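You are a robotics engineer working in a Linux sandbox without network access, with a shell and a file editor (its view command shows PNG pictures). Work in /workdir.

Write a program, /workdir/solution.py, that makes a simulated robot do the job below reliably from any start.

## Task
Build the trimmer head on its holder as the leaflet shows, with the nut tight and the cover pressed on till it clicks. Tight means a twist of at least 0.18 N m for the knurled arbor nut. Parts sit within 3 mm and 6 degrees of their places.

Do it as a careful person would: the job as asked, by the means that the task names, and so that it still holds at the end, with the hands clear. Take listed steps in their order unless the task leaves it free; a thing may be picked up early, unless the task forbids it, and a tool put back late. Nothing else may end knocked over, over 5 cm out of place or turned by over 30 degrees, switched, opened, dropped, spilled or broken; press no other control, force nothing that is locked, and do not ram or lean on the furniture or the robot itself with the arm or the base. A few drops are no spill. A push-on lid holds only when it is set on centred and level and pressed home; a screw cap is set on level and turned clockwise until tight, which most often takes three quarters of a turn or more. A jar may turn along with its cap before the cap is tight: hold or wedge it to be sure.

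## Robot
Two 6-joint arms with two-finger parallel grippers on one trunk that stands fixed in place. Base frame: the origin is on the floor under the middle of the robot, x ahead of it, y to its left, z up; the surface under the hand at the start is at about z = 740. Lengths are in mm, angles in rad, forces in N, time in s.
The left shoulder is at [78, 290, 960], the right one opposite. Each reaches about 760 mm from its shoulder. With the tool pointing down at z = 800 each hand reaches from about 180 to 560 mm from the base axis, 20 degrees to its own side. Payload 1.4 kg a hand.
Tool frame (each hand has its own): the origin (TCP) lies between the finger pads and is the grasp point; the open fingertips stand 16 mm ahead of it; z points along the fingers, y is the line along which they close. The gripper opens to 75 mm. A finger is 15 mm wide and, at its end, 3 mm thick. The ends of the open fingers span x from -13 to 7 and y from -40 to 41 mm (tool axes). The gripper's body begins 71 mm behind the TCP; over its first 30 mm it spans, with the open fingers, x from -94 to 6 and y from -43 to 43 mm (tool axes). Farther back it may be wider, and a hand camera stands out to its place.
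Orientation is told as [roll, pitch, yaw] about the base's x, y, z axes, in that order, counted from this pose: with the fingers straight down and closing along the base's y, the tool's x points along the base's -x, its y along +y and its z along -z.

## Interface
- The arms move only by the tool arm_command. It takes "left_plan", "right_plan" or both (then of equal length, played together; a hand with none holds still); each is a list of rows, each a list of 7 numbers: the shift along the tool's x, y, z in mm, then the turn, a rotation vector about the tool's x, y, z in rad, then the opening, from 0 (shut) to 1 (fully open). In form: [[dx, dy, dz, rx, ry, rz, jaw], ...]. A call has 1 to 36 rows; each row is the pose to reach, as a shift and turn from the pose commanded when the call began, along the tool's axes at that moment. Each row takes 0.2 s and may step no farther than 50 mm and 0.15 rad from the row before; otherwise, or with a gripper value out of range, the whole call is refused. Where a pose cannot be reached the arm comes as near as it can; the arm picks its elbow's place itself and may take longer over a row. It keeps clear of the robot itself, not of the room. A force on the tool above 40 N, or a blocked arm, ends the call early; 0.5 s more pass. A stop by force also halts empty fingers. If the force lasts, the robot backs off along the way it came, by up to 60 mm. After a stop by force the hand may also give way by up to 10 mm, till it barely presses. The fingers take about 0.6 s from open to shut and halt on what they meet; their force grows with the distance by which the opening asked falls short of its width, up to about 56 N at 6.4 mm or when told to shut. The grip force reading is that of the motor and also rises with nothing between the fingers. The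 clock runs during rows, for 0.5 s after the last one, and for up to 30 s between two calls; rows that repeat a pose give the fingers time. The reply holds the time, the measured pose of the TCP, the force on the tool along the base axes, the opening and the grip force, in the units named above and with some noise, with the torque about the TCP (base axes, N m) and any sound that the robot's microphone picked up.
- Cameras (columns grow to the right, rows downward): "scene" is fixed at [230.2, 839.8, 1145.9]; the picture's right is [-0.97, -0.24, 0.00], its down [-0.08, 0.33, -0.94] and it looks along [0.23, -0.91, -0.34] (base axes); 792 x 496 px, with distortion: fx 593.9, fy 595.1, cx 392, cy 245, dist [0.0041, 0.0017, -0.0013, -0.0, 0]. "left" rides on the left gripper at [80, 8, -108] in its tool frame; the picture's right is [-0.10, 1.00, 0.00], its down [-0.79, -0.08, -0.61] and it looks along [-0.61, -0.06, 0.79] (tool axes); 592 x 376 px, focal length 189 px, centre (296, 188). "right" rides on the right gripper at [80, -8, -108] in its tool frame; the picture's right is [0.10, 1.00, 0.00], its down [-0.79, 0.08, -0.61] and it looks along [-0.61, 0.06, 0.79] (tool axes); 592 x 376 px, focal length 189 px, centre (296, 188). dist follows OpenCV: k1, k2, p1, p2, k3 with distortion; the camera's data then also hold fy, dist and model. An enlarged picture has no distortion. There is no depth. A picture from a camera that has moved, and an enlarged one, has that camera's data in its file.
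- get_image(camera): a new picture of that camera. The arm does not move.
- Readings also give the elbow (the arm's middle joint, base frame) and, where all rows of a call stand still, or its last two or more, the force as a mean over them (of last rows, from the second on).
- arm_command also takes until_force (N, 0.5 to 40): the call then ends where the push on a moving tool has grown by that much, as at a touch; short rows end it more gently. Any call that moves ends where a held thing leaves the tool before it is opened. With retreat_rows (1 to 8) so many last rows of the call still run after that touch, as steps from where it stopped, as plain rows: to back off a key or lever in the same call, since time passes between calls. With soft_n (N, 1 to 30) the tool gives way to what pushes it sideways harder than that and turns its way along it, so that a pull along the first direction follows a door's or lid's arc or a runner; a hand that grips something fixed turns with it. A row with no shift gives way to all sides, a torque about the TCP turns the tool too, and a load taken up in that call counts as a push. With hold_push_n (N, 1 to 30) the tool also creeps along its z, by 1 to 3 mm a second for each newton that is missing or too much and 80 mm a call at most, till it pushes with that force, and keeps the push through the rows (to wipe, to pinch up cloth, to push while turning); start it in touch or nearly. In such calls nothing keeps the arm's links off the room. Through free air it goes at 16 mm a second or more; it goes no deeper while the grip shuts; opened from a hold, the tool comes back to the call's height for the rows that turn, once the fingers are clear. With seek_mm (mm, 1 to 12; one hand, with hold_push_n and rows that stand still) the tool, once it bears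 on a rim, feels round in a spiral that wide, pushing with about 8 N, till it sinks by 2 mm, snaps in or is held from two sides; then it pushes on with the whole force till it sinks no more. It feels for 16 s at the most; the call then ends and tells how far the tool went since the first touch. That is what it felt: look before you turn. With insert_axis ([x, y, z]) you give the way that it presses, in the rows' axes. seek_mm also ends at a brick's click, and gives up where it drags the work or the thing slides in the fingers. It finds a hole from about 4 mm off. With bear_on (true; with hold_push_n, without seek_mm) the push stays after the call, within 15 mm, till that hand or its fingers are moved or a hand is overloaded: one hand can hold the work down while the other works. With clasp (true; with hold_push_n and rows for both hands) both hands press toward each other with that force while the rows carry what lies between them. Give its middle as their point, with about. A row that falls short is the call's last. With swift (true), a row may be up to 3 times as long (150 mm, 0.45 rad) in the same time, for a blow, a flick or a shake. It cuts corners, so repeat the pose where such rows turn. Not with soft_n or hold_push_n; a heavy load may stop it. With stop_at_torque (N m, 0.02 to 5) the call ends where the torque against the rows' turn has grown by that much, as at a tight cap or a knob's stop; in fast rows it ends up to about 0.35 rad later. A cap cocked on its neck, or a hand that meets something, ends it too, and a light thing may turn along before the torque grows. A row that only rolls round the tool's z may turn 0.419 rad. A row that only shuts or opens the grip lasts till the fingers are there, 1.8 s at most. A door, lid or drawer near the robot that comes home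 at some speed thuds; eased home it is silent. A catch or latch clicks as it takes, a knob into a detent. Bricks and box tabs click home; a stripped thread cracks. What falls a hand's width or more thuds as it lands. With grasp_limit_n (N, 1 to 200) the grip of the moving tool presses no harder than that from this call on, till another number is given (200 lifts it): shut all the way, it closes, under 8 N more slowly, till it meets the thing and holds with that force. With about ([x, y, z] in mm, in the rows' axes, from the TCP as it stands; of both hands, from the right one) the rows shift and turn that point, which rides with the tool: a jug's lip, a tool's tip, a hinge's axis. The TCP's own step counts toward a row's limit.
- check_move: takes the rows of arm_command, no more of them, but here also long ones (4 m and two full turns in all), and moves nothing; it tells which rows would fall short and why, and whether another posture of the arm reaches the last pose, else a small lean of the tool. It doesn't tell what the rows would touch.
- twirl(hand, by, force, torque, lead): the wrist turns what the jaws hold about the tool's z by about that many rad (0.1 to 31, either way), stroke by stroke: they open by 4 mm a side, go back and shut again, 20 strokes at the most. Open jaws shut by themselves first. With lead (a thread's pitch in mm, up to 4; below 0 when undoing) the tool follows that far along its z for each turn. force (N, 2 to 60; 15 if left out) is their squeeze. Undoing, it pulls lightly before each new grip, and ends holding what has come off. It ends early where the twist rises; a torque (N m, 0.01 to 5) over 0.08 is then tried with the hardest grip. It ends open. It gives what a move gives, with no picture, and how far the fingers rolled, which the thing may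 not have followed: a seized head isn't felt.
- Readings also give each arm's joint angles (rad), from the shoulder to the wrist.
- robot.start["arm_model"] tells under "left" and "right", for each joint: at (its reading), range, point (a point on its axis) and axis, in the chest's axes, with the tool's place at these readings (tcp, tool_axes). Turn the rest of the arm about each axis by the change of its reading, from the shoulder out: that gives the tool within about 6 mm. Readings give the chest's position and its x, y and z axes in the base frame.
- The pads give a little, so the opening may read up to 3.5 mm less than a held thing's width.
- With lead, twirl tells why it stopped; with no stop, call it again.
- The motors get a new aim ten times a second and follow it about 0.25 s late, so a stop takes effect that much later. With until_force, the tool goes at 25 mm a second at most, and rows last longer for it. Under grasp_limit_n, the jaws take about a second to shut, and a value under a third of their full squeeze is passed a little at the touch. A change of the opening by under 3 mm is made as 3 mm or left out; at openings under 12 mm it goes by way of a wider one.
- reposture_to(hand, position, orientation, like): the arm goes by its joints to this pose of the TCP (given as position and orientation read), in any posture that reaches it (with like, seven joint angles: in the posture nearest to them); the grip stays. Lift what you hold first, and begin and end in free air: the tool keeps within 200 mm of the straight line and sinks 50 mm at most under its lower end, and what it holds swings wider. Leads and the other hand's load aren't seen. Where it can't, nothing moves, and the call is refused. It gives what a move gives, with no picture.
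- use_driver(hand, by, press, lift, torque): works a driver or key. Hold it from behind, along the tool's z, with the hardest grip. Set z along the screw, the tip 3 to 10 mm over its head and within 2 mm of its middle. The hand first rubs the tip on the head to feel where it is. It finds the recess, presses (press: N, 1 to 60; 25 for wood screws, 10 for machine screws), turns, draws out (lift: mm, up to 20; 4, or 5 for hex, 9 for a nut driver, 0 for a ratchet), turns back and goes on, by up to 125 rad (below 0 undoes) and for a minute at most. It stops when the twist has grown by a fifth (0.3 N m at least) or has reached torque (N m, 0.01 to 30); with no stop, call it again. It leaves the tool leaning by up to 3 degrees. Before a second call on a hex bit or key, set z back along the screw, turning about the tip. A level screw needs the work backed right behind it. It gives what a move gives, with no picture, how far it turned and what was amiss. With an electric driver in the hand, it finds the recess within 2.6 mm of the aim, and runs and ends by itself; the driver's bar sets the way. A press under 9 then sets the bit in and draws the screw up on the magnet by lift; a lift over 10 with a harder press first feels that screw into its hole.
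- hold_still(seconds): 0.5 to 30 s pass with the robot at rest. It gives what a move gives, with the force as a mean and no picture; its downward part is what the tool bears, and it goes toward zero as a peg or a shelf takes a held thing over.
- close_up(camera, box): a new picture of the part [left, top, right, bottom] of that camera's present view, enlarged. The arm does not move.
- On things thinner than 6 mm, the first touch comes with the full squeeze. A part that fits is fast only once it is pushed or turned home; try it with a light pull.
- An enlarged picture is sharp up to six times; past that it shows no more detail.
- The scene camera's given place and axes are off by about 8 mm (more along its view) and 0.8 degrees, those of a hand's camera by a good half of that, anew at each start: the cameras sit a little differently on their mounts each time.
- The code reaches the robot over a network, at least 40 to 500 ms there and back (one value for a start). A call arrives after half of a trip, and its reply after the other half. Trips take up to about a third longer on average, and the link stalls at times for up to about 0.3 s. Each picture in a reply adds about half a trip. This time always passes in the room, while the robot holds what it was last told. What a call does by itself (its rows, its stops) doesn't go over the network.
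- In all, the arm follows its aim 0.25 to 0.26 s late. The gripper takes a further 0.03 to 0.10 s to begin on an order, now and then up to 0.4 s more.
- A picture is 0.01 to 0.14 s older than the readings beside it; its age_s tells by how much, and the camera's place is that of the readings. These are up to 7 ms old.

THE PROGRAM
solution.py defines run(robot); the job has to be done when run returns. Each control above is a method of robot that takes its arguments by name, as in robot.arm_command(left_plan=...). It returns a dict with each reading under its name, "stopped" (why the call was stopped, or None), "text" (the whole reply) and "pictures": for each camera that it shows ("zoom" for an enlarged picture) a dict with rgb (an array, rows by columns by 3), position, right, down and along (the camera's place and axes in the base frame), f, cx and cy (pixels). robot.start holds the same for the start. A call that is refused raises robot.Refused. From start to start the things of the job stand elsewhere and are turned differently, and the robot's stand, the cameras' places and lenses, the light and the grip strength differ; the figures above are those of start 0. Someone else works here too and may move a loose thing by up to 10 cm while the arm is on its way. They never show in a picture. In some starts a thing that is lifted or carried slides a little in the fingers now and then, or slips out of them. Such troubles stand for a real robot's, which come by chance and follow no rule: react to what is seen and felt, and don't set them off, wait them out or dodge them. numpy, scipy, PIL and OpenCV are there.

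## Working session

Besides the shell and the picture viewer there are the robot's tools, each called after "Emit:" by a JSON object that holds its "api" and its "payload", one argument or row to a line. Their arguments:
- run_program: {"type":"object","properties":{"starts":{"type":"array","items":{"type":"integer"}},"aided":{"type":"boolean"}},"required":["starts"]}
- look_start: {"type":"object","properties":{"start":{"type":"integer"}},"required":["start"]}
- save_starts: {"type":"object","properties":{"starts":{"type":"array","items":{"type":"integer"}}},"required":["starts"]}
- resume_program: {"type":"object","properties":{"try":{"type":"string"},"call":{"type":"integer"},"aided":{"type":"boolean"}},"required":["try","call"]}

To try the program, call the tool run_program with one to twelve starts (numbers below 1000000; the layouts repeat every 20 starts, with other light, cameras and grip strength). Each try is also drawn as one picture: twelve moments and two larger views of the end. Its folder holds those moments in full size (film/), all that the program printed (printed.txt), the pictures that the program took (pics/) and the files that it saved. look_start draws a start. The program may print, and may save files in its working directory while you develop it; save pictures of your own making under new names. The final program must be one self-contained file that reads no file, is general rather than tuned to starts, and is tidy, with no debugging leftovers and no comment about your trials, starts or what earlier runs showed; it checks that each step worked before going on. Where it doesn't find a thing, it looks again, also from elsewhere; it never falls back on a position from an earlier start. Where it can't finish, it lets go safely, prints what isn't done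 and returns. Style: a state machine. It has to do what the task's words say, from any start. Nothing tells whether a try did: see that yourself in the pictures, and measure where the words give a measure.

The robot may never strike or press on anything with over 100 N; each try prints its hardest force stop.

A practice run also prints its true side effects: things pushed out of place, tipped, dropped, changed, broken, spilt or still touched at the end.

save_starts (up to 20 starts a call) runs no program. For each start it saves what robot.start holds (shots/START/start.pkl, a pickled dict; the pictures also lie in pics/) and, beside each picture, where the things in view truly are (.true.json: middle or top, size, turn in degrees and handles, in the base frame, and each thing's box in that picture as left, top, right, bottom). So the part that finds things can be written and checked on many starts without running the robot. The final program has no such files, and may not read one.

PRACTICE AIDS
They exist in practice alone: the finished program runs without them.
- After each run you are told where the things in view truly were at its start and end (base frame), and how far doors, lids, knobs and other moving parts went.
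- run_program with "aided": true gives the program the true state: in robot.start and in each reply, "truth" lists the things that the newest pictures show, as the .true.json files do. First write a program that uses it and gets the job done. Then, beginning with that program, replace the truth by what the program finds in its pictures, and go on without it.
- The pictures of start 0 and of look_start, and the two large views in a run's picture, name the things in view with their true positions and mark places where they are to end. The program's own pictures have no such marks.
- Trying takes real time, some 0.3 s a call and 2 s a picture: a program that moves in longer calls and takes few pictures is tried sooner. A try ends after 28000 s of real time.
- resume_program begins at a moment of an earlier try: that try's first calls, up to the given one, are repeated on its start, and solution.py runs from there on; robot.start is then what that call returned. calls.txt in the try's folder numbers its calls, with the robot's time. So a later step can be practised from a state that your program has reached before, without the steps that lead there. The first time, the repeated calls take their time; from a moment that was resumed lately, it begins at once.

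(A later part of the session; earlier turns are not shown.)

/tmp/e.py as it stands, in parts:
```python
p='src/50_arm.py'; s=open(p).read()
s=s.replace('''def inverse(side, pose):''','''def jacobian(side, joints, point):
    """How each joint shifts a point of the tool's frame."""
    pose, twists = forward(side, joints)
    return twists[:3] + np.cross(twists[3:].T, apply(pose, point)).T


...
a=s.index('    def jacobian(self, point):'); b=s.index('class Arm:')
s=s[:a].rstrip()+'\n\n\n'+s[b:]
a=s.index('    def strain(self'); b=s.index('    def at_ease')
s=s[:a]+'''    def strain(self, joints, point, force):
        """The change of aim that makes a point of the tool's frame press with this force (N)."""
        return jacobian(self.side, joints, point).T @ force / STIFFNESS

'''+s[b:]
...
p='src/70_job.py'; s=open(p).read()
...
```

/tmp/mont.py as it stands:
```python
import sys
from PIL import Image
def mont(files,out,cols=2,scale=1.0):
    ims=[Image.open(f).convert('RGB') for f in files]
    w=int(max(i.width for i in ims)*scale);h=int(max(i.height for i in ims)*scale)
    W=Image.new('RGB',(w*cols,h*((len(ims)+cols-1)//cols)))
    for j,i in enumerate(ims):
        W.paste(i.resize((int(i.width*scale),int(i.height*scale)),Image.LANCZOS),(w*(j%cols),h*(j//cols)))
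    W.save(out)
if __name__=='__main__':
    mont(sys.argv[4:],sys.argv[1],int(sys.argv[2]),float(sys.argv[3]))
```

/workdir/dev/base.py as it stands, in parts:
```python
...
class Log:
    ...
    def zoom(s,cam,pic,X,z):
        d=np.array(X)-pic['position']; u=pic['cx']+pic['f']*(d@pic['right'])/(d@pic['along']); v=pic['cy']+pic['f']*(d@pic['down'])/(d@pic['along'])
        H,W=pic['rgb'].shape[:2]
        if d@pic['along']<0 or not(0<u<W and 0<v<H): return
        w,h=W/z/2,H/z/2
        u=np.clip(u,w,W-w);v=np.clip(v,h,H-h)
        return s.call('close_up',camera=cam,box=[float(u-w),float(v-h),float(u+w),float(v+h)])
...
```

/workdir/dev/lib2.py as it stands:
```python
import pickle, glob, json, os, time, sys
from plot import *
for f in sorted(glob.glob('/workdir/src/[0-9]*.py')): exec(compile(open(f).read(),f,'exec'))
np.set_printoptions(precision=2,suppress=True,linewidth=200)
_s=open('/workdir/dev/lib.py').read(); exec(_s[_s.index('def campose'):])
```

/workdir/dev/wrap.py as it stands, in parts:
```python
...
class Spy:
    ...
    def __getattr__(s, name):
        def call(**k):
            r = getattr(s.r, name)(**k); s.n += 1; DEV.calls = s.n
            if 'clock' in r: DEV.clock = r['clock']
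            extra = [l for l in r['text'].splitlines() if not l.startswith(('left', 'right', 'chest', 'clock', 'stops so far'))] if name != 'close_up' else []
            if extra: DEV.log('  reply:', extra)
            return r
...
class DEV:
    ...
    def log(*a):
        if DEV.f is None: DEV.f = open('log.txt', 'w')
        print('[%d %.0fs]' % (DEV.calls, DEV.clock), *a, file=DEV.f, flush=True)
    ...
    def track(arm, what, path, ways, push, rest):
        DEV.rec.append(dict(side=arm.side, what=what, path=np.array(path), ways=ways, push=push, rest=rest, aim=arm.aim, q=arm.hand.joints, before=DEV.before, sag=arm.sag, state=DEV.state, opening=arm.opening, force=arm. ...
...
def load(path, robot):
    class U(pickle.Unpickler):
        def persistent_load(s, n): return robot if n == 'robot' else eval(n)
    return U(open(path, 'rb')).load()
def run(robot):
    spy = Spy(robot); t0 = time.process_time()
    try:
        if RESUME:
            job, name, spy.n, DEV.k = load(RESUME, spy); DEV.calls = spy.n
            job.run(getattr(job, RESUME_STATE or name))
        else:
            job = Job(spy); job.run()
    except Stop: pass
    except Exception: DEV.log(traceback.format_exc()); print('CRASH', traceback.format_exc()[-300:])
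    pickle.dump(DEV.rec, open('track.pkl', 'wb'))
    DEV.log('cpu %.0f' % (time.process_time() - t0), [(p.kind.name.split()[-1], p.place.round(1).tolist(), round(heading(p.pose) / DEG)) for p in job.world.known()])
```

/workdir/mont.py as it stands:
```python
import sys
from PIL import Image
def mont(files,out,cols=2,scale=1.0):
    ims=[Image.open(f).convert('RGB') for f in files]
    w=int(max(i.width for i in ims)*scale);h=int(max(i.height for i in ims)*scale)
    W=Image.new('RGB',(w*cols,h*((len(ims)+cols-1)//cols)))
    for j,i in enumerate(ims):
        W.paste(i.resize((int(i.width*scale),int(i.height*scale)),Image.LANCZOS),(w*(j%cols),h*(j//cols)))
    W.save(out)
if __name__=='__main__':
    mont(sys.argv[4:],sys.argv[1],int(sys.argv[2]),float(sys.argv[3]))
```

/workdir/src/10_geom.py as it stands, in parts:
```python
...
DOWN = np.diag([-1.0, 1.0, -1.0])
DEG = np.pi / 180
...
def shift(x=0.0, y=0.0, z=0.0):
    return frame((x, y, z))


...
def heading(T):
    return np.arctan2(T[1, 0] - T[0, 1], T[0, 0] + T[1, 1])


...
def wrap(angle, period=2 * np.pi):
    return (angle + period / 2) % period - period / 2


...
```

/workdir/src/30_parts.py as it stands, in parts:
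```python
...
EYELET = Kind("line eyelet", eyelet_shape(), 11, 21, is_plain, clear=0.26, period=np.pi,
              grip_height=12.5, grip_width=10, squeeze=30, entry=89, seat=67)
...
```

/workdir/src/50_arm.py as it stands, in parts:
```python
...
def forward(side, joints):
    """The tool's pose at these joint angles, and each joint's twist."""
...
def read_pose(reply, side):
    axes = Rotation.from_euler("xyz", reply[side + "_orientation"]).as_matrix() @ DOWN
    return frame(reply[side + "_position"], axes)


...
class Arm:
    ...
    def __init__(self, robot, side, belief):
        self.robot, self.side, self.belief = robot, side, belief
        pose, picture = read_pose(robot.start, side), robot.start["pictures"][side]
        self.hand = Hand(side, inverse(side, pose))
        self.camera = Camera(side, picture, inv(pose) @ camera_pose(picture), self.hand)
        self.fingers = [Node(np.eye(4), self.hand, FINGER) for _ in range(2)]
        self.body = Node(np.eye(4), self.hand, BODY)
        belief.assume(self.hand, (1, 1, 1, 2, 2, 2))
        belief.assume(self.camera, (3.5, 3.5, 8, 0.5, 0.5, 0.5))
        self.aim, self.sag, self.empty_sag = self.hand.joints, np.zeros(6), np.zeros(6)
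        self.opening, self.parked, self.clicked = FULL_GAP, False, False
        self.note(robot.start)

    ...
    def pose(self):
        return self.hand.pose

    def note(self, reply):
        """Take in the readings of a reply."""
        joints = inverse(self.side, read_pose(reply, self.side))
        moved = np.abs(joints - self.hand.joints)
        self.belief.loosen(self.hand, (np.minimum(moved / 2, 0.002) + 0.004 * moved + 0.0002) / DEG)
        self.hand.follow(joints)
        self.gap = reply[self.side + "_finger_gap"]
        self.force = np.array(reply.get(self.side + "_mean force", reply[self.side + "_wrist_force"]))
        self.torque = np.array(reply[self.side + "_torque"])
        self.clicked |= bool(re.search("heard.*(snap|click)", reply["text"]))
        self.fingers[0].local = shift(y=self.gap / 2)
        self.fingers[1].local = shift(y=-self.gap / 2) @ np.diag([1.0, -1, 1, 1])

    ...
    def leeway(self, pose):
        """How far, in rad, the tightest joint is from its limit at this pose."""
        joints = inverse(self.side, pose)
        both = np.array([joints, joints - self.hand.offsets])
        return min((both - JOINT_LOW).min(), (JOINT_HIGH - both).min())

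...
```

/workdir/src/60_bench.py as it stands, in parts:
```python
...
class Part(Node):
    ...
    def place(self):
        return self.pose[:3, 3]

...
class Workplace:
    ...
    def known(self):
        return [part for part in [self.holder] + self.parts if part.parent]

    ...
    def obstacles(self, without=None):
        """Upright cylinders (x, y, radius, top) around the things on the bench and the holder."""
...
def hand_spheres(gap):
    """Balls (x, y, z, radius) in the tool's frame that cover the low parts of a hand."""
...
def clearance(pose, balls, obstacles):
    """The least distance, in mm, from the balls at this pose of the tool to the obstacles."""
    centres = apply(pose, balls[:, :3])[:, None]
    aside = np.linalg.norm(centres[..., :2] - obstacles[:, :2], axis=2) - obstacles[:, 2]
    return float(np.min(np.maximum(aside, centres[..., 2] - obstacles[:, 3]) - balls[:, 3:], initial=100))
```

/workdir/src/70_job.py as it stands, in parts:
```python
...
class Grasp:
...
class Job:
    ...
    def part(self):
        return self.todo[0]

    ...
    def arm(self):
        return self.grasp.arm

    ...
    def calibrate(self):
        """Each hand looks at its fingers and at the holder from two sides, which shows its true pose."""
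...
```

View /tmp/m.png

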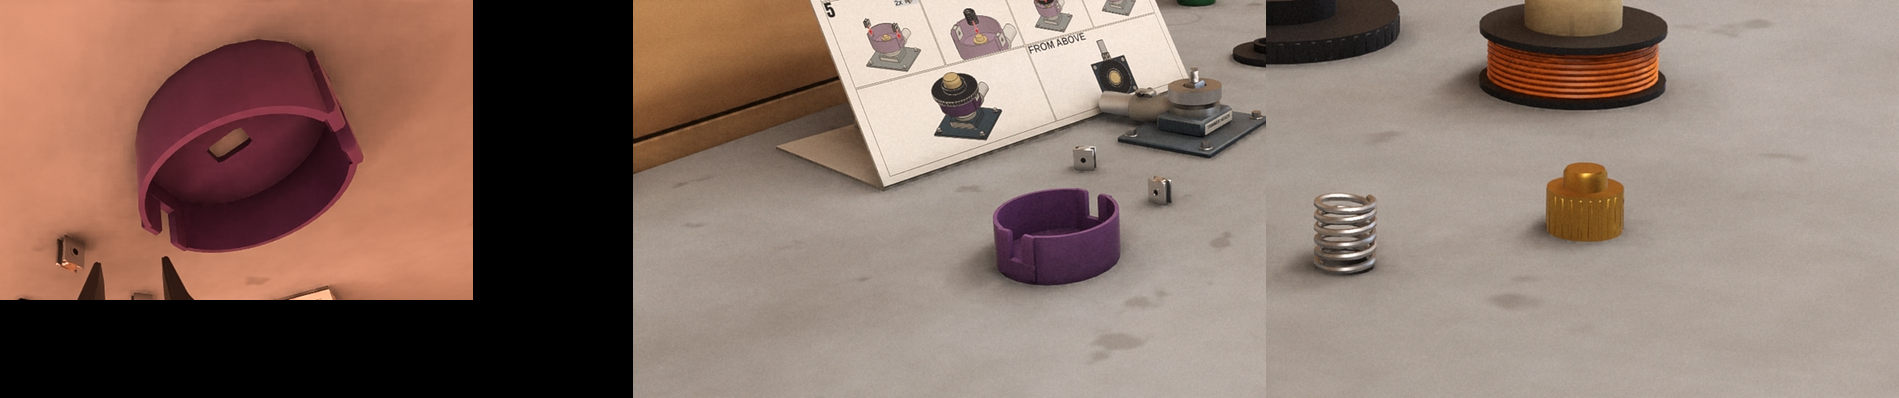

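```bash
cd /workdir/runs; python - <<'E'
import glob,json,cv2,numpy as np
for f in sorted(glob.glob('030_start43/pics/*.png'))[:75]:
    j=json.load(open(f[:-3]+'json')); p=j['position']
    if p[1]<700: print(f.split('/')[-1][:-4],'L' if p[1]>0 else 'R',np.median(cv2.imread(f).reshape(-1,3),0)[::-1].astype(int),end=' | ')
E
echo; sed -n '/calibrate/,$p' 030_start48/log.txt | grep -v "guess\|candidates" | cut -c1-140 | head -70; python ../mont.py /tmp/m.png 1 0.9 030_start48/v011.jpg 030_start48/v013.jpg 030_start48/pics/049_zoom.png
```

```text
000_left L [211 131  81] | 000_right R [167 160 152] | 021_zoom R [150 141 132] | 022_zoom R [137 135 128] | 026_zoom R [155 139 110] | 027_zoom R [131 129 122] | 034_zoom L [189 117  76] | 035_zoom L [174 114  87] | 038_zoom L [206 128 100] | 039_zoom L [181 119  91] | 047_zoom R [117 113 107] | 048_zoom R [127 119 112] | 051_zoom R [110  97  89] | 060_zoom R [107  91  78] | 066_zoom R [132 128 121] | 074_zoom R [120 117 111] | 078_zoom R [132 129 122] | 082_zoom R [136 133 126] | 087_zoom R [142 138 131] | 095_zoom L [184 120  92] | 118_zoom L [208 139 107] | 119_zoom L [193 126  96] | 120_zoom L [196 128  98] | 122_zoom L [202 135 104] | 123_zoom L [200 133 103] | 124_zoom L [182 115  87] | 127_zoom L [192 127  97] | 128_zoom L [194 127  97] | 130_zoom L [202 135 105] | 131_zoom L [214 142 110] | 132_zoom L [199 131 100] | 137_zoom R [163 161 152] | 138_zoom R [166 164 156] | 139_zoom R [165 165 157] | 142_zoom R [158 156 148] | 143_zoom R [155 154 147] | 145_zoom R [167 165 157] | 146_zoom R [157 155 147] | 
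[16 2s] == calibrate:cup
[18 47s]   v010  r:f 75,f 77
[20 47s]   v011  r:hold 31 | s:hold 52,f 1,f 9
[22 50s]   v012  r:f 57,f 70
[24 50s]   v013  r:hold 23 | s:hold 51,f 0,f 28
[28 61s]   v014  l:f 74,f 69
[30 61s]   v015  l:hold 53 | s:hold 52,f 72,f 73
[32 64s]   v016  l:f 67,f 80
[34 64s]   v017  l:hold 47 | s:hold 50,f 12,f 64
[34 64s] == find:cup
[34 64s] == approach:cup
[34 64s] plan guard cup right [ 1.3 54.  31.   0.   0.  30. ]
[39 78s] SETBACK the guard cup is not where it was seen
[39 78s] == recover:cup
[43 86s] == find:cup
[47 86s]   v018 confirmed s:spoo 100
[48 86s]   v019 confirmed s:hous 100
[49 86s]   v020 confirmed s:cove 100
[53 86s]   v021 confirmed s:nut 100
[54 86s]   v022 confirmed s:spri 100
[113 160s]   v023 confirmed r:cup 100
[113 160s] == approach:cup
[113 160s] plan guard cup right [ 1.3 36.  31.   0.   0.  30. ]
[116 165s]   v024 confirmed r:cup 100
[118 165s]   v025  r:cup 37 | s:cup 49,f 63,f 63
[118 165s] plan guard cup right [-0.2 36.  31.   0.   0.  30. ]
[121 168s]   v026  r:cup 45 | s:cup 52,f 71,f 63
[121 168s] == take:cup
[125 181s]    settle 3 h -0.5 [-0.01 -0.11] [-0.09 -2.97  0.66 -1.29  0.61 -0.5 ]
[125 181s] grip error [-0.1 -0.3 -0.5 -0.1  0.  -0.1] [-1.3 -0.7 -0.2]
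[127 184s] gap 55.6 [-0.65 -0.7  -0.13]
[130 185s]   v027  r:cup 46 | s:cup 51
[130 185s] in hand [-0.9 -0.6 -0.9  0.1  0.2  0.1] 55.6
[130 185s] == carry:cup
[135 191s]   v028  r:hold 13,cup 56 | s:hold 45,cup 6
[135 191s] watch h 70.4 [-1.87 -2.24] tilt 0.5 [ 0.65 -0.2   0.37]
[135 191s] == align:cup
[137 197s]    settle 1 h 8.8 [-0.46 -0.46] [-0.63 -0.28 -0.31 -1.8  -1.44 -1.03]
[139 197s]   v029  r:hold 13,cup 55 | s:hold 43,cup 5
[139 197s] watch h 56.8 [1.32 0.8 ] tilt 0.4 [-0.3  0.3  0.6]
[139 197s]    settle 0 h 8.8 [-0.42 -0.46] [-0.63 -0.28 -0.31 -1.8  -1.44 -1.03]
[139 197s] == insert:cup
[140 200s] sunk h 55.6 1.8 [-0.26 -0.19  2.26]
[141 206s] wiggled h 55.6 2.1 [-0.56 -0.43  3.22]
[143 206s]   v030  r:hold 13,cup 56 | s:hold 43,cup 5
[143 206s] watch h 55.5 [2.12 0.47] tilt 0.6 [-0.56 -0.43  3.22]
[143 206s] == lift_off:cup
[146 208s]   v031  r:hold 14,cup 47 | s:hold 45,cup 52
[146 208s] watch h 63.0 [-10.17   7.93] tilt 2.0 [ 0.37  0.52 -1.63]
[146 208s] == align:cup
[155 240s]    settle 7 h 10.6 [2.1  1.26] [ 0.37 20.    9.09 20.   -3.51  1.53]
[157 240s]   v032  r:hold 22,cup 22 | s:hold 45,cup 15
[159 240s]   v033  r:hold 25,cup 49 | s:hold 47,cup 56
[159 240s] watch h 59.3 [6.68 5.97] tilt 5.7 [-1.4 -1.2  3.8]
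[167 272s]    settle 7 h 5.3 [2.44 0.9 ] [ 0.82 -3.03  0.72 20.    0.36  1.07]
[169 272s]   v034  r:hold 42,cup 8 | s:hold 43,cup 9
[171 272s]   v035  r:hold 45,cup 20 | s:hold 44,cup 6
[171 272s] SETBACK the guard cup is not where it should be
[171 272s] == recover:cup
[173 272s]   v036  r:cup 14 | s:cup 4
[175 272s]   v037  r:cup 12 | s:cup 7
[179 282s] == find:cup
[183 282s]   v038 confirmed s:spoo 100
[184 282s]   v039 confirmed s:hous 100
[185 282s]   v040 confirmed s:cove 100
[186 282s]   v041 confirmed s:cup 100
[187 282s]   v042 confirmed s:nut 100
[188 282s]   v043 confirmed s:spri 100
[191 282s]   v044 confirmed s:eyel 100
[193 282s]   v045 confirmed s:eyel 100
```

View /tmp/m.png

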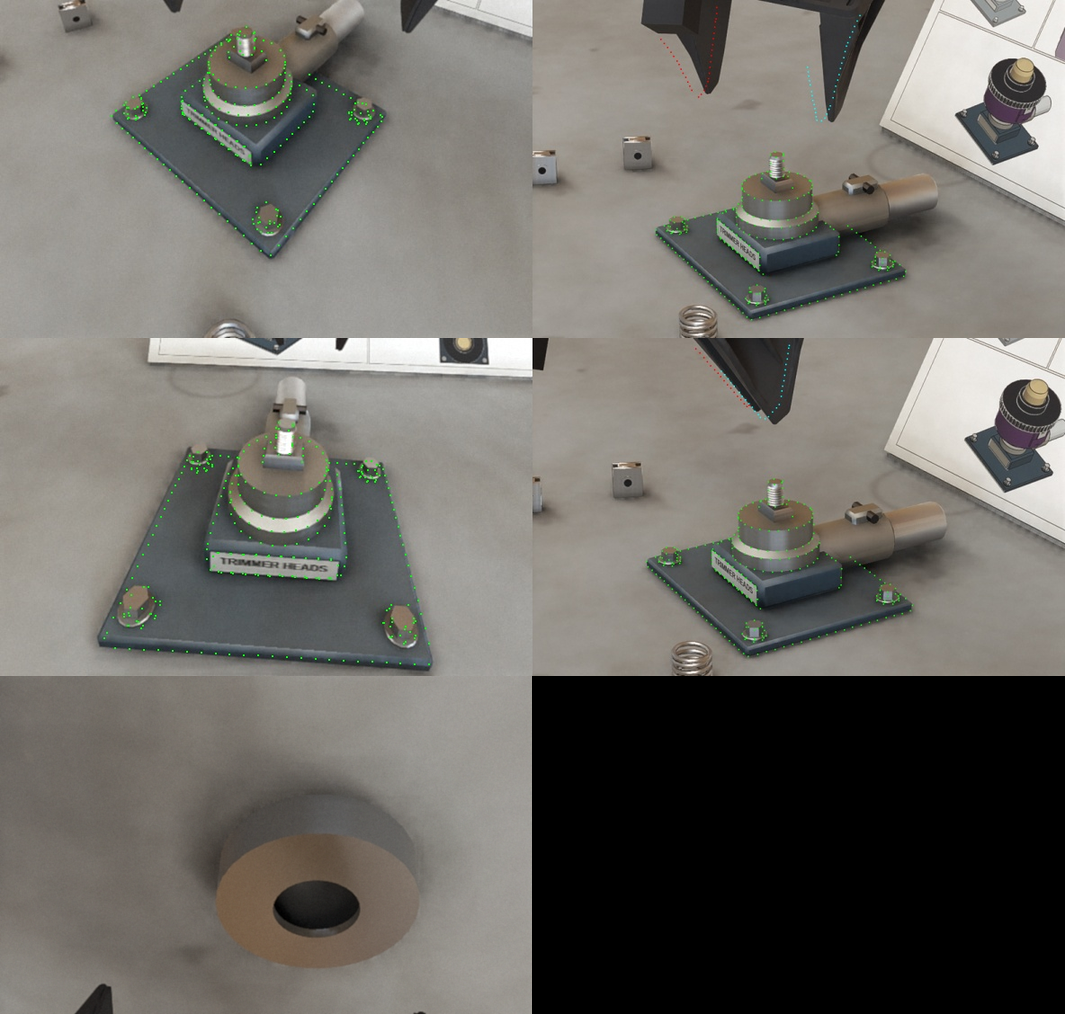

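```bash
cd /workdir/dev; cat > replay.py <<'E'
from lib2 import *
_w=open('/workdir/dev/wrap.py').read(); exec(_w[:_w.index('def run(robot)')])
DEV.log=staticmethod(lambda *a:None); LOG=[]
def _m(world,supports,note=''): LOG.append(supports)
DEV.measured=staticmethod(_m)
def pic(f):
    p=json.load(open(f[:-3]+'json')); p['rgb']=cv2.imread(f)[...,::-1].copy(); return p
class Fake:
    Refused=KeyError
    def __init__(s,d):
        s.d=d; calls=[l.split() for l in open(d+'/calls.txt')]
        s.zooms=dict(zip([int(c[0]) for c in calls if c[-1]=='close_up'],sorted(glob.glob(d+'/pics/*zoom.png'),key=lambda f:int(f.split('/')[-1].split('_')[0]))))
        s.track=pickle.load(open(d+'/track.pkl','rb')); s.n=0
    def close_up(s,camera,box):
        s.n=min(k for k in s.zooms if k>s.n); return {'pictures':{'zoom':pic(s.zooms[s.n])}}
    def arrive(s,arm):
        nxt=min(k for k in s.zooms if k>s.n)
        for r in s.track:
            if s.n<r['call']<nxt and r['side']==arm.side:
                T=forward(arm.side,r['q'])[0]; a=arm.side
                arm.note({a+'_position':T[:3,3],a+'_orientation':Rotation.from_matrix(T[:3,:3]@DOWN).as_euler('xyz'),a+'_finger_gap':r['opening'],a+'_wrist_force':[0,0,0],a+'_torque':[0,0,0],'text':''})
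    def job(s,state):
        for l in open(s.d+'/log.txt'):
            if '== '+state in l: s.n=int(l[1:].split()[0]); break
        job=load(s.d+'/s%03d.pkl'%s.n,s)[0]
        job.travel=lambda arm,goal,carrying=None: s.arrive(arm)
        return job
def fmt(supports): return ','.join('%s%s %d'%(v.node.name[0],t.kind.name.split()[-1][:1] if hasattr(t,'kind') else 'f',x*100) for (v,t),x in supports.items())
E
cat > t23.py <<'E'
from replay import *
for d in sorted(glob.glob('/workdir/runs/030_*')):
    f=Fake(d); job=f.job('calibrate'); LOG.clear(); t0=time.time()
    try: job.calibrate()
    except Trouble as e: print(e)
    w=job.world
    print(d[-2:],' | '.join(fmt(s) for s in LOG if len(s)>2),'%.0fs'%(time.time()-t0)); print('     ',[(a.hand.offsets/DEG).round(1).tolist() for a in w.arms.values()][::-1],w.holder.place)
E
python t23.py
```

```text
Traceback (most recent call last):
  File "/workdir/dev/t23.py", line 4, in <module>
    try: job.calibrate()
         ~~~~~~~~~~~~~^^
  File "/workdir/src/70_job.py", line 245, in calibrate
    world.sight_fingers(arm)
    ~~~~~~~~~~~~~~~~~~~^^^^^
  File "/workdir/src/60_bench.py", line 92, in sight_fingers
    DEV.measured(self, {(view, f): s for f, s in zip(arm.fingers, supports)})  #DEV
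    ^^^
NameError: name 'DEV' is not defined. Did you mean: 'DEG'?
```

```bash
cd /workdir/dev; sed -i "1s/.*/exec(open('\/workdir\/dev\/lib2.py').read())/" replay.py; python t23.py
```

```text
43 rh 53,sh 48,sf 75,sf 64 | rh 52,sh 47,sf 37,sf 72 | lh 50,sh 48,sf 73,sf 75 | lh 50,sh 47,sf 36,sf 33 1s
      [[1.7, -0.5, 0.7, -2.0, 3.4, -1.4], [-0.4, 1.1, -1.3, 1.5, 0.9, -0.5]] [553.99   1.   739.94]
45 rh 45,sh 51,sf 68,sf 66 | rh 42,sh 49,sf 57,sf 66 | lh 48,sh 50,sf 81,sf 58 | lh 44,sh 50,sf 51 1s
      [[-1.2, 0.8, -0.1, 2.8, -1.2, -0.8], [0.5, -0.3, 0.9, 0.6, 0.7, -2.7]] [543.83  -1.97 739.78]
46 rh 16,sh 52,sf 58,sf 64 | rh 42,sh 52,sf 42,sf 39 | lh 48,sh 51,sf 79,sf 49 | lh 48,sh 52,sf 59 1s
      [[0.2, -1.3, 1.7, -3.8, -0.6, -3.2], [0.0, 0.9, -1.5, -1.0, 0.8, -0.7]] [562.13  -1.36 740.56]
47 rh 46,sh 56,sf 56,sf 44 | rh 44,sh 53,sf 60,sf 48 | lh 49,sh 53,sf 80,sf 29 | lh 48,sh 51,sf 69 1s
      [[-0.6, -0.1, 0.3, 0.1, 1.3, -0.3], [1.8, -0.4, 0.6, -2.7, 2.6, 0.7]] [555.45  -9.37 740.25]
48 rh 31,sh 52,sf 1,sf 9 | rh 23,sh 51,sf 0,sf 28 | lh 53,sh 52,sf 72 | lh 47,sh 50,sf 24,sf 56 1s
      [[-2.1, 1.6, -1.8, 3.9, -1.4, -0.5], [-0.4, -0.5, 0.8, -1.7, -0.5, -2.9]] [556.87   3.67 740.54]
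49 rh 51,sh 52,sf 80,sf 71 | rh 47,sh 52,sf 42 | lh 47,sh 52,sf 53,sf 79 | lh 45,sh 51,sf 41 1s
      [[0.2, 0.0, 0.2, -1.7, 0.2, -1.7], [-0.2, -0.3, 0.8, -1.5, 0.3, 0.5]] [556.72   1.49 739.54]
50 rh 57,sh 55,sf 71,sf 68 | rh 52,sh 52,sf 39,sf 55 | lh 52,sh 53,sf 86,sf 84 | lh 51,sh 52,sf 74,sf 83 1s
      [[0.3, 1.2, -0.8, 2.2, 4.1, -1.4], [0.7, -0.5, 1.2, -1.1, 0.2, 4.1]] [549.68  -8.05 739.73]
51 rh 49,sh 54,sf 76,sf 71 | rh 47,sh 51,sf 63 | lh 48,sh 51,sf 70,sf 36 | lh 45,sh 51,sf 66 1s
      [[-1.8, 1.3, -1.6, 1.7, 0.9, -2.3], [2.0, -1.1, 1.8, -5.1, 1.0, -0.7]] [559.01 -13.24 739.55]
52 rh 54,sh 55,sf 64,sf 80 | rh 52,sh 54,sf 58,sf 83 | lh 52,sh 55,sf 59,sf 83 | lh 47,sh 53,sf 46 1s
      [[-0.1, 1.1, -0.8, 2.8, 1.5, -0.3], [-0.3, 0.3, 0.4, 2.0, -0.5, 0.1]] [543.57  -0.58 738.99]
53 rh 45,sh 56,sf 62,sf 75 | rh 45,sh 54,sf 65,sf 28 | lh 47,sh 53,sf 78,sf 55 | lh 44,sh 53,sf 68,sf 58 1s
      [[-0.7, 1.0, -1.4, 1.4, -0.1, -3.5], [1.1, -0.9, 1.2, -2.5, 1.4, -0.1]] [555.37  -4.68 740.77]
54 rh 52,sh 49,sf 43,sf 54 | rh 52,sh 48,sf 72,sf 61 | lh 51,sh 51,sf 75 | lh 50,sh 49,sf 76,sf 4 1s
      [[-0.7, 0.2, 0.0, -1.1, -1.9, -1.8], [0.2, -0.0, 0.1, -1.0, 1.1, -0.7]] [557.11   1.35 740.15]
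55 rh 44,sh 52,sf 79 | rh 43,sh 49,sf 45,sf 59 | lh 48,sh 51,sf 52,sf 74 | lh 44,sh 49,sf 60 1s
      [[-1.1, 0.5, -0.2, 1.3, -0.3, -0.4], [0.6, -0.4, 0.8, -1.4, -0.7, -4.4]] [551.9   -5.47 740.4 ]
```

```bash
cd /workdir/dev; cat > t24.py <<'E'
from replay import *
f=Fake('/workdir/runs/030_start55'); job=f.job('approach:eyelet'); part=job.part; w=job.world
print([(p.kind.name[-6:],p.place.round(),round(heading(p.pose)/DEG)) for p in w.known()])
obs=w.obstacles(without=part); balls=hand_spheres(32)
for side,arm in w.arms.items():
  print(side,arm.hand.offsets/DEG)
  for sk in (-36,-24,-12,0,12,24,36):
    yaw=wrap(heading(part.pose)+np.pi/2,np.pi)+sk*DEG; row=[]
    for lean in range(28,56,5):
        T=Grasp(arm,0,lean*DEG,0,0,0).pose(EYELET,part.place,yaw)
        row.append('%.2f/%.2f/%3.0f'%(arm.leeway(T),arm.leeway(shift(z=50)@T),clearance(T,balls,obs)))
    print('  yaw %4.0f'%(yaw/DEG),*row)
E
python t24.py
```

```text
[('holder', array([549.,  -6., 738.]), 0), ('rd cup', array([549.,  -6., 776.]), -14), ('ousing', array([549.,  -6., 789.]), 90), ('or nut', array([550.,  -6., 793.]), -1), ('eyelet', array([632.,  69., 739.]), 104), ('eyelet', array([456.,  43., 739.]), -125), ('spring', array([402., -64., 739.]), 1), (' spool', array([ 402., -253.,  739.]), -2), (' cover', array([ 556., -290.,  739.]), 0)]
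left [ 0.56 -0.31  1.24 -1.67 -0.57 -4.39]
  yaw  -22 -0.12/-0.12/  3 0.44/0.37/  2 0.68/0.64/  2 0.86/0.83/  1 0.95/0.98/  1 0.97/1.09/  1
  yaw  -10 -0.12/-0.12/  1 0.41/0.33/ -2 0.65/0.61/ -4 0.83/0.80/ -5 0.94/0.95/ -6 0.96/1.08/ -7
  yaw    2 -0.12/-0.12/ -0 0.30/0.19/ -5 0.57/0.51/ -9 0.75/0.71/-13 0.89/0.87/-16 0.93/1.00/-18
  yaw   14 -0.12/-0.12/ -4 -0.05/-0.12/ -5 0.39/0.31/-10 0.59/0.55/-15 0.74/0.72/-20 0.86/0.85/-24
  yaw   26 -0.12/-0.12/-25 -0.12/-0.12/-21 -0.12/-0.12/-18 0.29/0.21/-23 0.48/0.44/-20 0.61/0.59/-22
  yaw   38 -0.12/-0.12/-25 -0.12/-0.12/-36 -0.12/-0.12/-31 -0.12/-0.12/-28 -0.12/-0.12/-38 -0.12/-0.12/-34
  yaw   50 -0.12/-0.12/-25 -0.12/-0.12/-33 -0.12/-0.12/-29 -0.12/-0.12/-27 -0.12/-0.12/-34 -0.12/-0.12/-31
right [-1.03 -0.01  1.32  0.34  0.85  1.54]
  yaw  -22 -0.12/-0.12/  3 -0.12/-0.12/  2 -0.12/-0.12/  2 -0.12/-0.12/  1 -0.12/-0.12/  1 -0.12/-0.12/  1
  yaw  -10 -0.12/-0.12/  1 -0.12/-0.12/ -2 -0.12/-0.12/ -4 -0.12/-0.12/ -5 -0.12/-0.12/ -6 -0.12/-0.12/ -7
  yaw    2 -0.12/-0.12/ -0 -0.12/-0.12/ -5 -0.12/-0.12/ -9 -0.12/-0.12/-13 -0.12/-0.12/-16 0.19/0.17/-18
  yaw   14 -0.12/-0.12/ -4 -0.12/-0.12/ -5 -0.12/-0.12/-10 -0.12/-0.12/-15 0.19/0.13/-20 0.46/0.45/-24
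  yaw   26 -0.12/-0.12/-25 -0.12/-0.12/-21 -0.12/-0.12/-18 -0.12/-0.12/-23 0.34/0.31/-20 0.56/0.56/-22
  yaw   38 -0.12/-0.12/-25 -0.12/-0.12/-36 -0.12/-0.12/-31 -0.12/-0.12/-28 0.35/0.32/-38 0.57/0.56/-34
  yaw   50 -0.12/-0.12/-25 -0.12/-0.12/-33 -0.12/-0.12/-29 -0.12/-0.12/-27 0.23/0.18/-34 0.48/0.48/-31
```

```bash
cd /workdir && wc -l src/*.py && cat src/10_geom.py src/20_mesh.py src/30_parts.py
```

```text
   78 src/10_geom.py
  110 src/20_mesh.py
  126 src/30_parts.py
  296 src/40_vision.py
   22 src/45_camera.py
  257 src/50_arm.py
  216 src/60_bench.py
  551 src/70_job.py
 1656 total
import re
from dataclasses import dataclass, replace
from itertools import product

import cv2
import numpy as np
from scipy.spatial.transform import Rotation

# ---------------------------------------------------------------- geometry (mm, rad)

BENCH_Z = 740.0
UP = np.array([0.0, 0.0, 1.0])
DOWN = np.diag([-1.0, 1.0, -1.0])
DEG = np.pi / 180
SIDE = {"left": 1, "right": -1}


def rot(vector):
    return cv2.Rodrigues(np.asarray(vector, float))[0]


def rotvec(matrix):
    return Rotation.from_matrix(matrix).as_rotvec()


def frame(place=(0, 0, 0), axes=None):
    T = np.eye(4)
    T[:3, 3] = place
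    if axes is not None:
        T[:3, :3] = axes
    return T


def shift(x=0.0, y=0.0, z=0.0):
    return frame((x, y, z))


def turn(x=0.0, y=0.0, z=0.0):
    return frame(axes=rot((x, y, z)))


def inv(T):
    return frame(-T[:3, :3].T @ T[:3, 3], T[:3, :3].T)


def apply(T, points):
    return np.asarray(points, float) @ T[:3, :3].T + T[:3, 3]


def as_vector(T):
    return np.r_[T[:3, 3], rotvec(T[:3, :3])]


def as_frame(vector):
    return frame(vector[:3], rot(vector[3:]))


def blend(A, B, part):
    """The pose that lies the given part of the way from A to B."""
    return A @ as_frame(as_vector(inv(A) @ B) * part)


def heading(T):
    return np.arctan2(T[1, 0] - T[0, 1], T[0, 0] + T[1, 1])


def tilt(T):
    return np.arccos(np.clip(T[2, 2], -1, 1))


def wrap(angle, period=2 * np.pi):
    return (angle + period / 2) % period - period / 2


def upright(place, yaw=0.0):
    return frame(place, rot((0, 0, yaw)))


# ---------------------------------------------------------------- shapes


def loft(rings, closed=False, crease=35):
    """A solid through rings of points that run counter-clockwise; capped unless closed on itself."""
    count, n = len(rings), len(rings[0])
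    faces = []
    for k in range(count if closed else count - 1):
        a, b = k * n, (k + 1) % count * n
        for i in range(n):
            j = (i + 1) % n
            faces += [(a + i, a + j, b + j), (a + i, b + j, b + i)]
    if not closed:
        top = (count - 1) * n
        for i in range(1, n - 1):
            faces += [(0, i + 1, i), (top, top + i, top + i + 1)]
    return np.concatenate(rings).astype(float), np.array(faces), crease


def lathe(profile, sides=32, closed=False, crease=35):
    angles = np.arange(sides) * 2 * np.pi / sides
    rings = [np.c_[r * np.cos(angles), r * np.sin(angles), np.full(sides, z)] for r, z in profile]
    return loft(rings, closed, crease)


def prism(outline, low, high, crease=35):
    return loft([np.c_[outline, np.full(len(outline), z)] for z in (low, high)], crease=crease)


def oblong(x, y, cut=0.0):
    if not cut:
        return np.array([(x, y), (-x, y), (-x, -y), (x, -y)], float)
    half = np.array([(x, y - cut), (x - cut, y), (cut - x, y), (-x, y - cut)], float)
    return np.r_[half, -half]


def bevelled(x, y, low, high, cut, crease=35):
    levels = ((cut, low), (0, low + cut), (0, high - cut), (cut, high))
    rings = [np.c_[oblong(x - d, y - d, cut - 0.6 * d), np.full(8, z)] for d, z in levels]
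    return loft(rings, crease=crease)


def placed(solid, T):
    return apply(T, solid[0]), solid[1], solid[2]


class Shape:
    """A triangle mesh that tells which of its edges show from a viewpoint.

    Solids with a crease of None only hide things and give no edges of their own."""

    def __init__(self, solids):
        vertices, faces, creases, count = [], [], [], 0
        for points, triangles, crease in solids:
            vertices.append(points)
            faces.append(triangles + count)
            creases += [crease] * len(triangles)
            count += len(points)
        self.vertices, self.faces = np.concatenate(vertices), np.concatenate(faces)
        corners = self.vertices[self.faces]
        normals = np.cross(corners[:, 1] - corners[:, 0], corners[:, 2] - corners[:, 0])
        self.normals = normals / (np.linalg.norm(normals, axis=1, keepdims=True) + 1e-12)
        self.anchors = corners[:, 0]
        owner = {(f[i], f[(i + 1) % 3]): k for k, f in enumerate(self.faces.tolist()) for i in range(3)}
        edges = np.array([(a, b, k, owner[b, a]) for (a, b), k in owner.items()
                          if a < b and (b, a) in owner and creases[k] is not None], int).reshape(-1, 4)
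        bend = np.sum(self.normals[edges[:, 2]] * self.normals[edges[:, 3]], axis=1)
        self.edges = edges[bend < 0.9999]
        self.sharp = bend[bend < 0.9999] < np.cos(np.array([creases[k] for k in self.edges[:, 2]]) * DEG)
        self.middle = (self.vertices.min(0) + self.vertices.max(0)) / 2
        self.radius = np.linalg.norm(self.vertices - self.middle, axis=1).max()

    def facing(self, eye):
        return np.sum(self.normals * (eye - self.anchors), axis=1) > 0

    def contour(self, eye, spacing):
        """Points on the creases and the silhouette seen from eye, and the edges' directions there."""
        front = self.facing(eye)
        one, other = front[self.edges[:, 2]], front[self.edges[:, 3]]
        edges = self.edges[(one != other) | (self.sharp & one)]
        starts = self.vertices[edges[:, 0]]
        spans = self.vertices[edges[:, 1]] - starts
        lengths = np.linalg.norm(spans, axis=1) + 1e-9
        ends = np.cumsum(lengths)
        marks = np.arange(spacing / 2, lengths.sum(), spacing)
        k = np.searchsorted(ends, marks)
        parts = (1 - (ends[k] - marks) / lengths[k])[:, None]
        return starts[k] + spans[k] * parts, spans[k] / lengths[k, None]

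    def hides(self, eye, points, slack=0.5):
        """Which of the points lie behind this shape as seen from eye (all in the shape's frame)."""
        hidden = np.zeros(len(points), bool)
        rays = points - eye
        reach = np.linalg.norm(rays, axis=1)
        rays = rays / reach[:, None]
        near = np.flatnonzero(np.linalg.norm(np.cross(rays, self.middle - eye), axis=1) < self.radius)
        if not len(near):
            return hidden
        front = self.facing(eye)
        a, b, c = np.moveaxis(self.vertices[self.faces[front]] - eye, 1, 0)
        inside = np.ones((len(near), len(a)), bool)
        for p, q in ((a, b), (b, c), (c, a)):
            inside &= rays[near] @ np.cross(p, q).T <= 1e-9
        i, k = np.nonzero(inside)
        normals = self.normals[front][k]
        depth = np.sum(normals * a[k], axis=1) / (np.sum(normals * rays[near[i]], axis=1) - 1e-12)
        hidden[near[i[(depth > 0) & (depth < reach[near[i]] - slack)]]] = True
        return hidden


# ---------------------------------------------------------------- the things (origin: middle of the foot)


def holder_shape():
    solids = [
        bevelled(55, 65, 0, 6, 1.5, crease=70),
        bevelled(28, 32, 5, 24, 3.5, crease=70),
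        lathe([(26, 24), (26, 32), (22, 35), (22, 48)], crease=30),
        bevelled(6.6, 9.6, 46, 55, 1.3, crease=70),
        lathe([(4.1, 55), (4.1, 69)], 16),
        placed(prism(oblong(5.6, 28.1), 0, 0.2), shift(-28, 0, 14.8) @ turn(y=-90 * DEG)),
        placed(lathe([(17, 10), (17, 80), (14, 80), (14, 118)], 12, crease=None), shift(z=22) @ turn(y=82 * DEG)),
    ]
    for x, y in oblong(44, 54):
        solids += [placed(lathe([(6.9, 6), (6.9, 7)], 16), shift(x, y)),
                   placed(lathe([(5.2, 7), (5.2, 13)], 6), shift(x, y))]
    return Shape(solids)


def housing_shape():
    hole = oblong(10, 7, 2)
    rim = 22 * hole / np.linalg.norm(hole, axis=1, keepdims=True)
    points, faces, _ = loft([np.c_[ring, np.full(8, z)] for ring, z in ((rim, 4), (hole, 4), (hole, 0), (rim, 0))])
    floor = [(points, faces[:48], 60), lathe([(47.7, 0), (47.7, 4), (14, 4), (14, 0)], closed=True, crease=None)]
    section = np.array([(45, 0, 0), (45, 0, 38), (48, 0, 38), (48, 0, 0)])
    wall = loft([section @ rot((0, 0, a)).T for a in np.linspace(20 * DEG, 160 * DEG, 13)])
    ear = np.array([(6.4, 16), (17.4, 16), (17.4, 38), (7.4, 38), (6.4, 36)])
    outward = frame((42.5, 0, 0), [[0, 0, 1], [1, 0, 0], [0, 1, 0]])
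    half = [wall] + [placed(prism(outline, 0, 5, crease=50), outward)
                     for outline in (ear, ear[::-1] * [-1, 1], oblong(17.4, 6.5) + [0, 9.5])]
    return Shape(floor + half + [placed(solid, turn(z=np.pi)) for solid in half])


def eyelet_shape():
    sideways = frame((0, 0, 10.6), [[0, 0, 1], [1, 0, 0], [0, 1, 0]])
    flange = loft([np.c_[oblong(10 - inset, 10.6 - inset), np.full(4, x)] for inset, x in ((0.4, -1), (0, 0), (0.4, 1))],
                  crease=58)
    bore = placed(lathe([(2.65, -5.2), (2.65, 5.2)], 12), sideways)
    return Shape([bevelled(2.9, 5.9, 0, 21.2, 0.6, crease=30), bore]
                 + [placed(flange, shift(x) @ sideways) for x in (-3.92, 3.92)])


def spring_shape():
    wire = np.array([(9.6 + 1.15 * np.sin(a), 0, 1.1 + 1.15 * np.cos(a)) for a in np.arange(6) * np.pi / 3])
    return Shape([loft([apply(upright(UP * 4.36 * np.clip(turns - 0.5, 0, 5), 2 * np.pi * turns), wire)
                        for turns in np.linspace(0, 6, 85)], crease=179)])


def finger_shape():
    """The finger on the tool's +y side, its tip's inner face at y = 0, with its share of the gripper's body."""
    levels = ((-27, 6, -46.6, 2, 14.5), (-10, 6, -30.7, 0.85, 7.5), (14.5, 6, -8, -0.1, 3.3), (16, 5.5, -5.3, -0.1, 3))
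    rings = [np.array([(far, inner, z), (near, inner, z), (near - 1, outer, z), (far, outer - 0.7, z)])
             for z, near, far, inner, outer in levels]
    points, faces, _ = loft(rings)
    root = [np.array([(far, 3, z), (6, 3, z), (6, 25, z), (far, 25, z)]) for z, far in ((-62, -96), (-45, -84))]
    return Shape([(points, np.r_[faces[:-4], faces[-3::2]], 179), loft(root + rings[:1], crease=None)])


def body_shape():
    return Shape([placed(prism(oblong(51, 43), -82, -60, crease=None), shift(-44)),
                  placed(lathe([(30, -200), (30, -82)], 8, crease=None), shift(-44))])


def is_purple(red, green, blue):
    return green < 0.75 * np.minimum(red, blue)


def is_warm(red, green, blue):
    return blue < 0.5 * red


def is_plain(red, green, blue):
    return (blue > 0.55 * red) & (green > 0.8 * np.minimum(red, blue))


@dataclass(frozen=True)
class Kind:
    """What is known of a part beforehand; heights are in mm."""

    name: str
    shape: Shape
    radius: float
    height: float
    tint: object            # test that the part's colour passes
    share: float = 0.6      # how much of its picture has that colour, at least
    clear: float = 0.25     # the support that tells it from other things
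    period: float = 0       # the turn after which it looks the same; 0 if it is round
    grip_height: float = 0  # where the fingertips take it
    grip_width: float = 0
    grip_aside: float = 0   # distance of the grip from the part's axis
    squeeze: float = 20     # N
    hover: float = 6        # how far over the entry it is lined up
    play: float = 0.6       # how closely it has to be lined up
    entry: float = 0        # height of its foot on the holder when it first meets what guides it
    seat: float = 0         # height of its foot on the holder when it is home

    @property
    def keyed(self):
        """Whether it only fits two ways round."""
        return self.period == np.pi

    def yaws(self, step):
        """The turns at which it has to be tried in a search."""
        return np.arange(0, self.period, step) if self.period else [0.0]


HOLDER = Kind("holder", holder_shape(), 85, 69, is_plain, period=2 * np.pi)
CUP = Kind("guard cup", Shape([lathe([(28, 0), (28, 13), (12, 13), (12, 10), (25, 10), (25, 0)], closed=True)]),
           28, 13, is_plain, grip_height=9.5, grip_width=56, entry=48, seat=38)
HOUSING = Kind("spool housing", housing_shape(), 48, 38, is_purple, share=0.4, period=np.pi,
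               grip_height=24, grip_width=4, grip_aside=46.3, squeeze=30, entry=55, seat=51)
NUT = Kind("arbor nut", Shape([lathe([(13.65, 0), (13.65, 16), (7.85, 16), (7.85, 21.5), (6.75, 23)], 24, crease=45)]),
           13.65, 23, is_warm, share=0.4, grip_height=11.5, grip_width=27.3, entry=69, seat=55)
EYELET = Kind("line eyelet", eyelet_shape(), 11, 21, is_plain, clear=0.26, period=np.pi,
              grip_height=12.5, grip_width=10, squeeze=30, entry=89, seat=67)
SPRING = Kind("spool spring", spring_shape(), 10.7, 24, is_plain, clear=0.2, period=2 * np.pi,
              grip_height=16, grip_width=21.3, squeeze=12, entry=78, seat=71)
SPOOL = Kind("wound spool", Shape([lathe([(38.5, 0), (38.5, 3), (34.7, 3), (34.7, 23), (38.5, 23), (38.5, 26),
                                          (20, 26), (20, 54), (17, 60)], crease=45)]),
             38.5, 60, is_warm, share=0.05, grip_height=44, grip_width=40, hover=11, play=1, entry=89, seat=59.5)
COVER = Kind("spool cover", Shape([lathe([(54.5, 0), (54.5, 10), (27, 10), (27, 21), (21, 21), (21, 7), (50, 7),
                                          (50, 0)], closed=True)]),
             54.5, 21, is_plain, grip_height=19, grip_width=54, squeeze=30, hover=14, play=1.2, entry=107, seat=82)
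FINGER, BODY = finger_shape(), body_shape()
```

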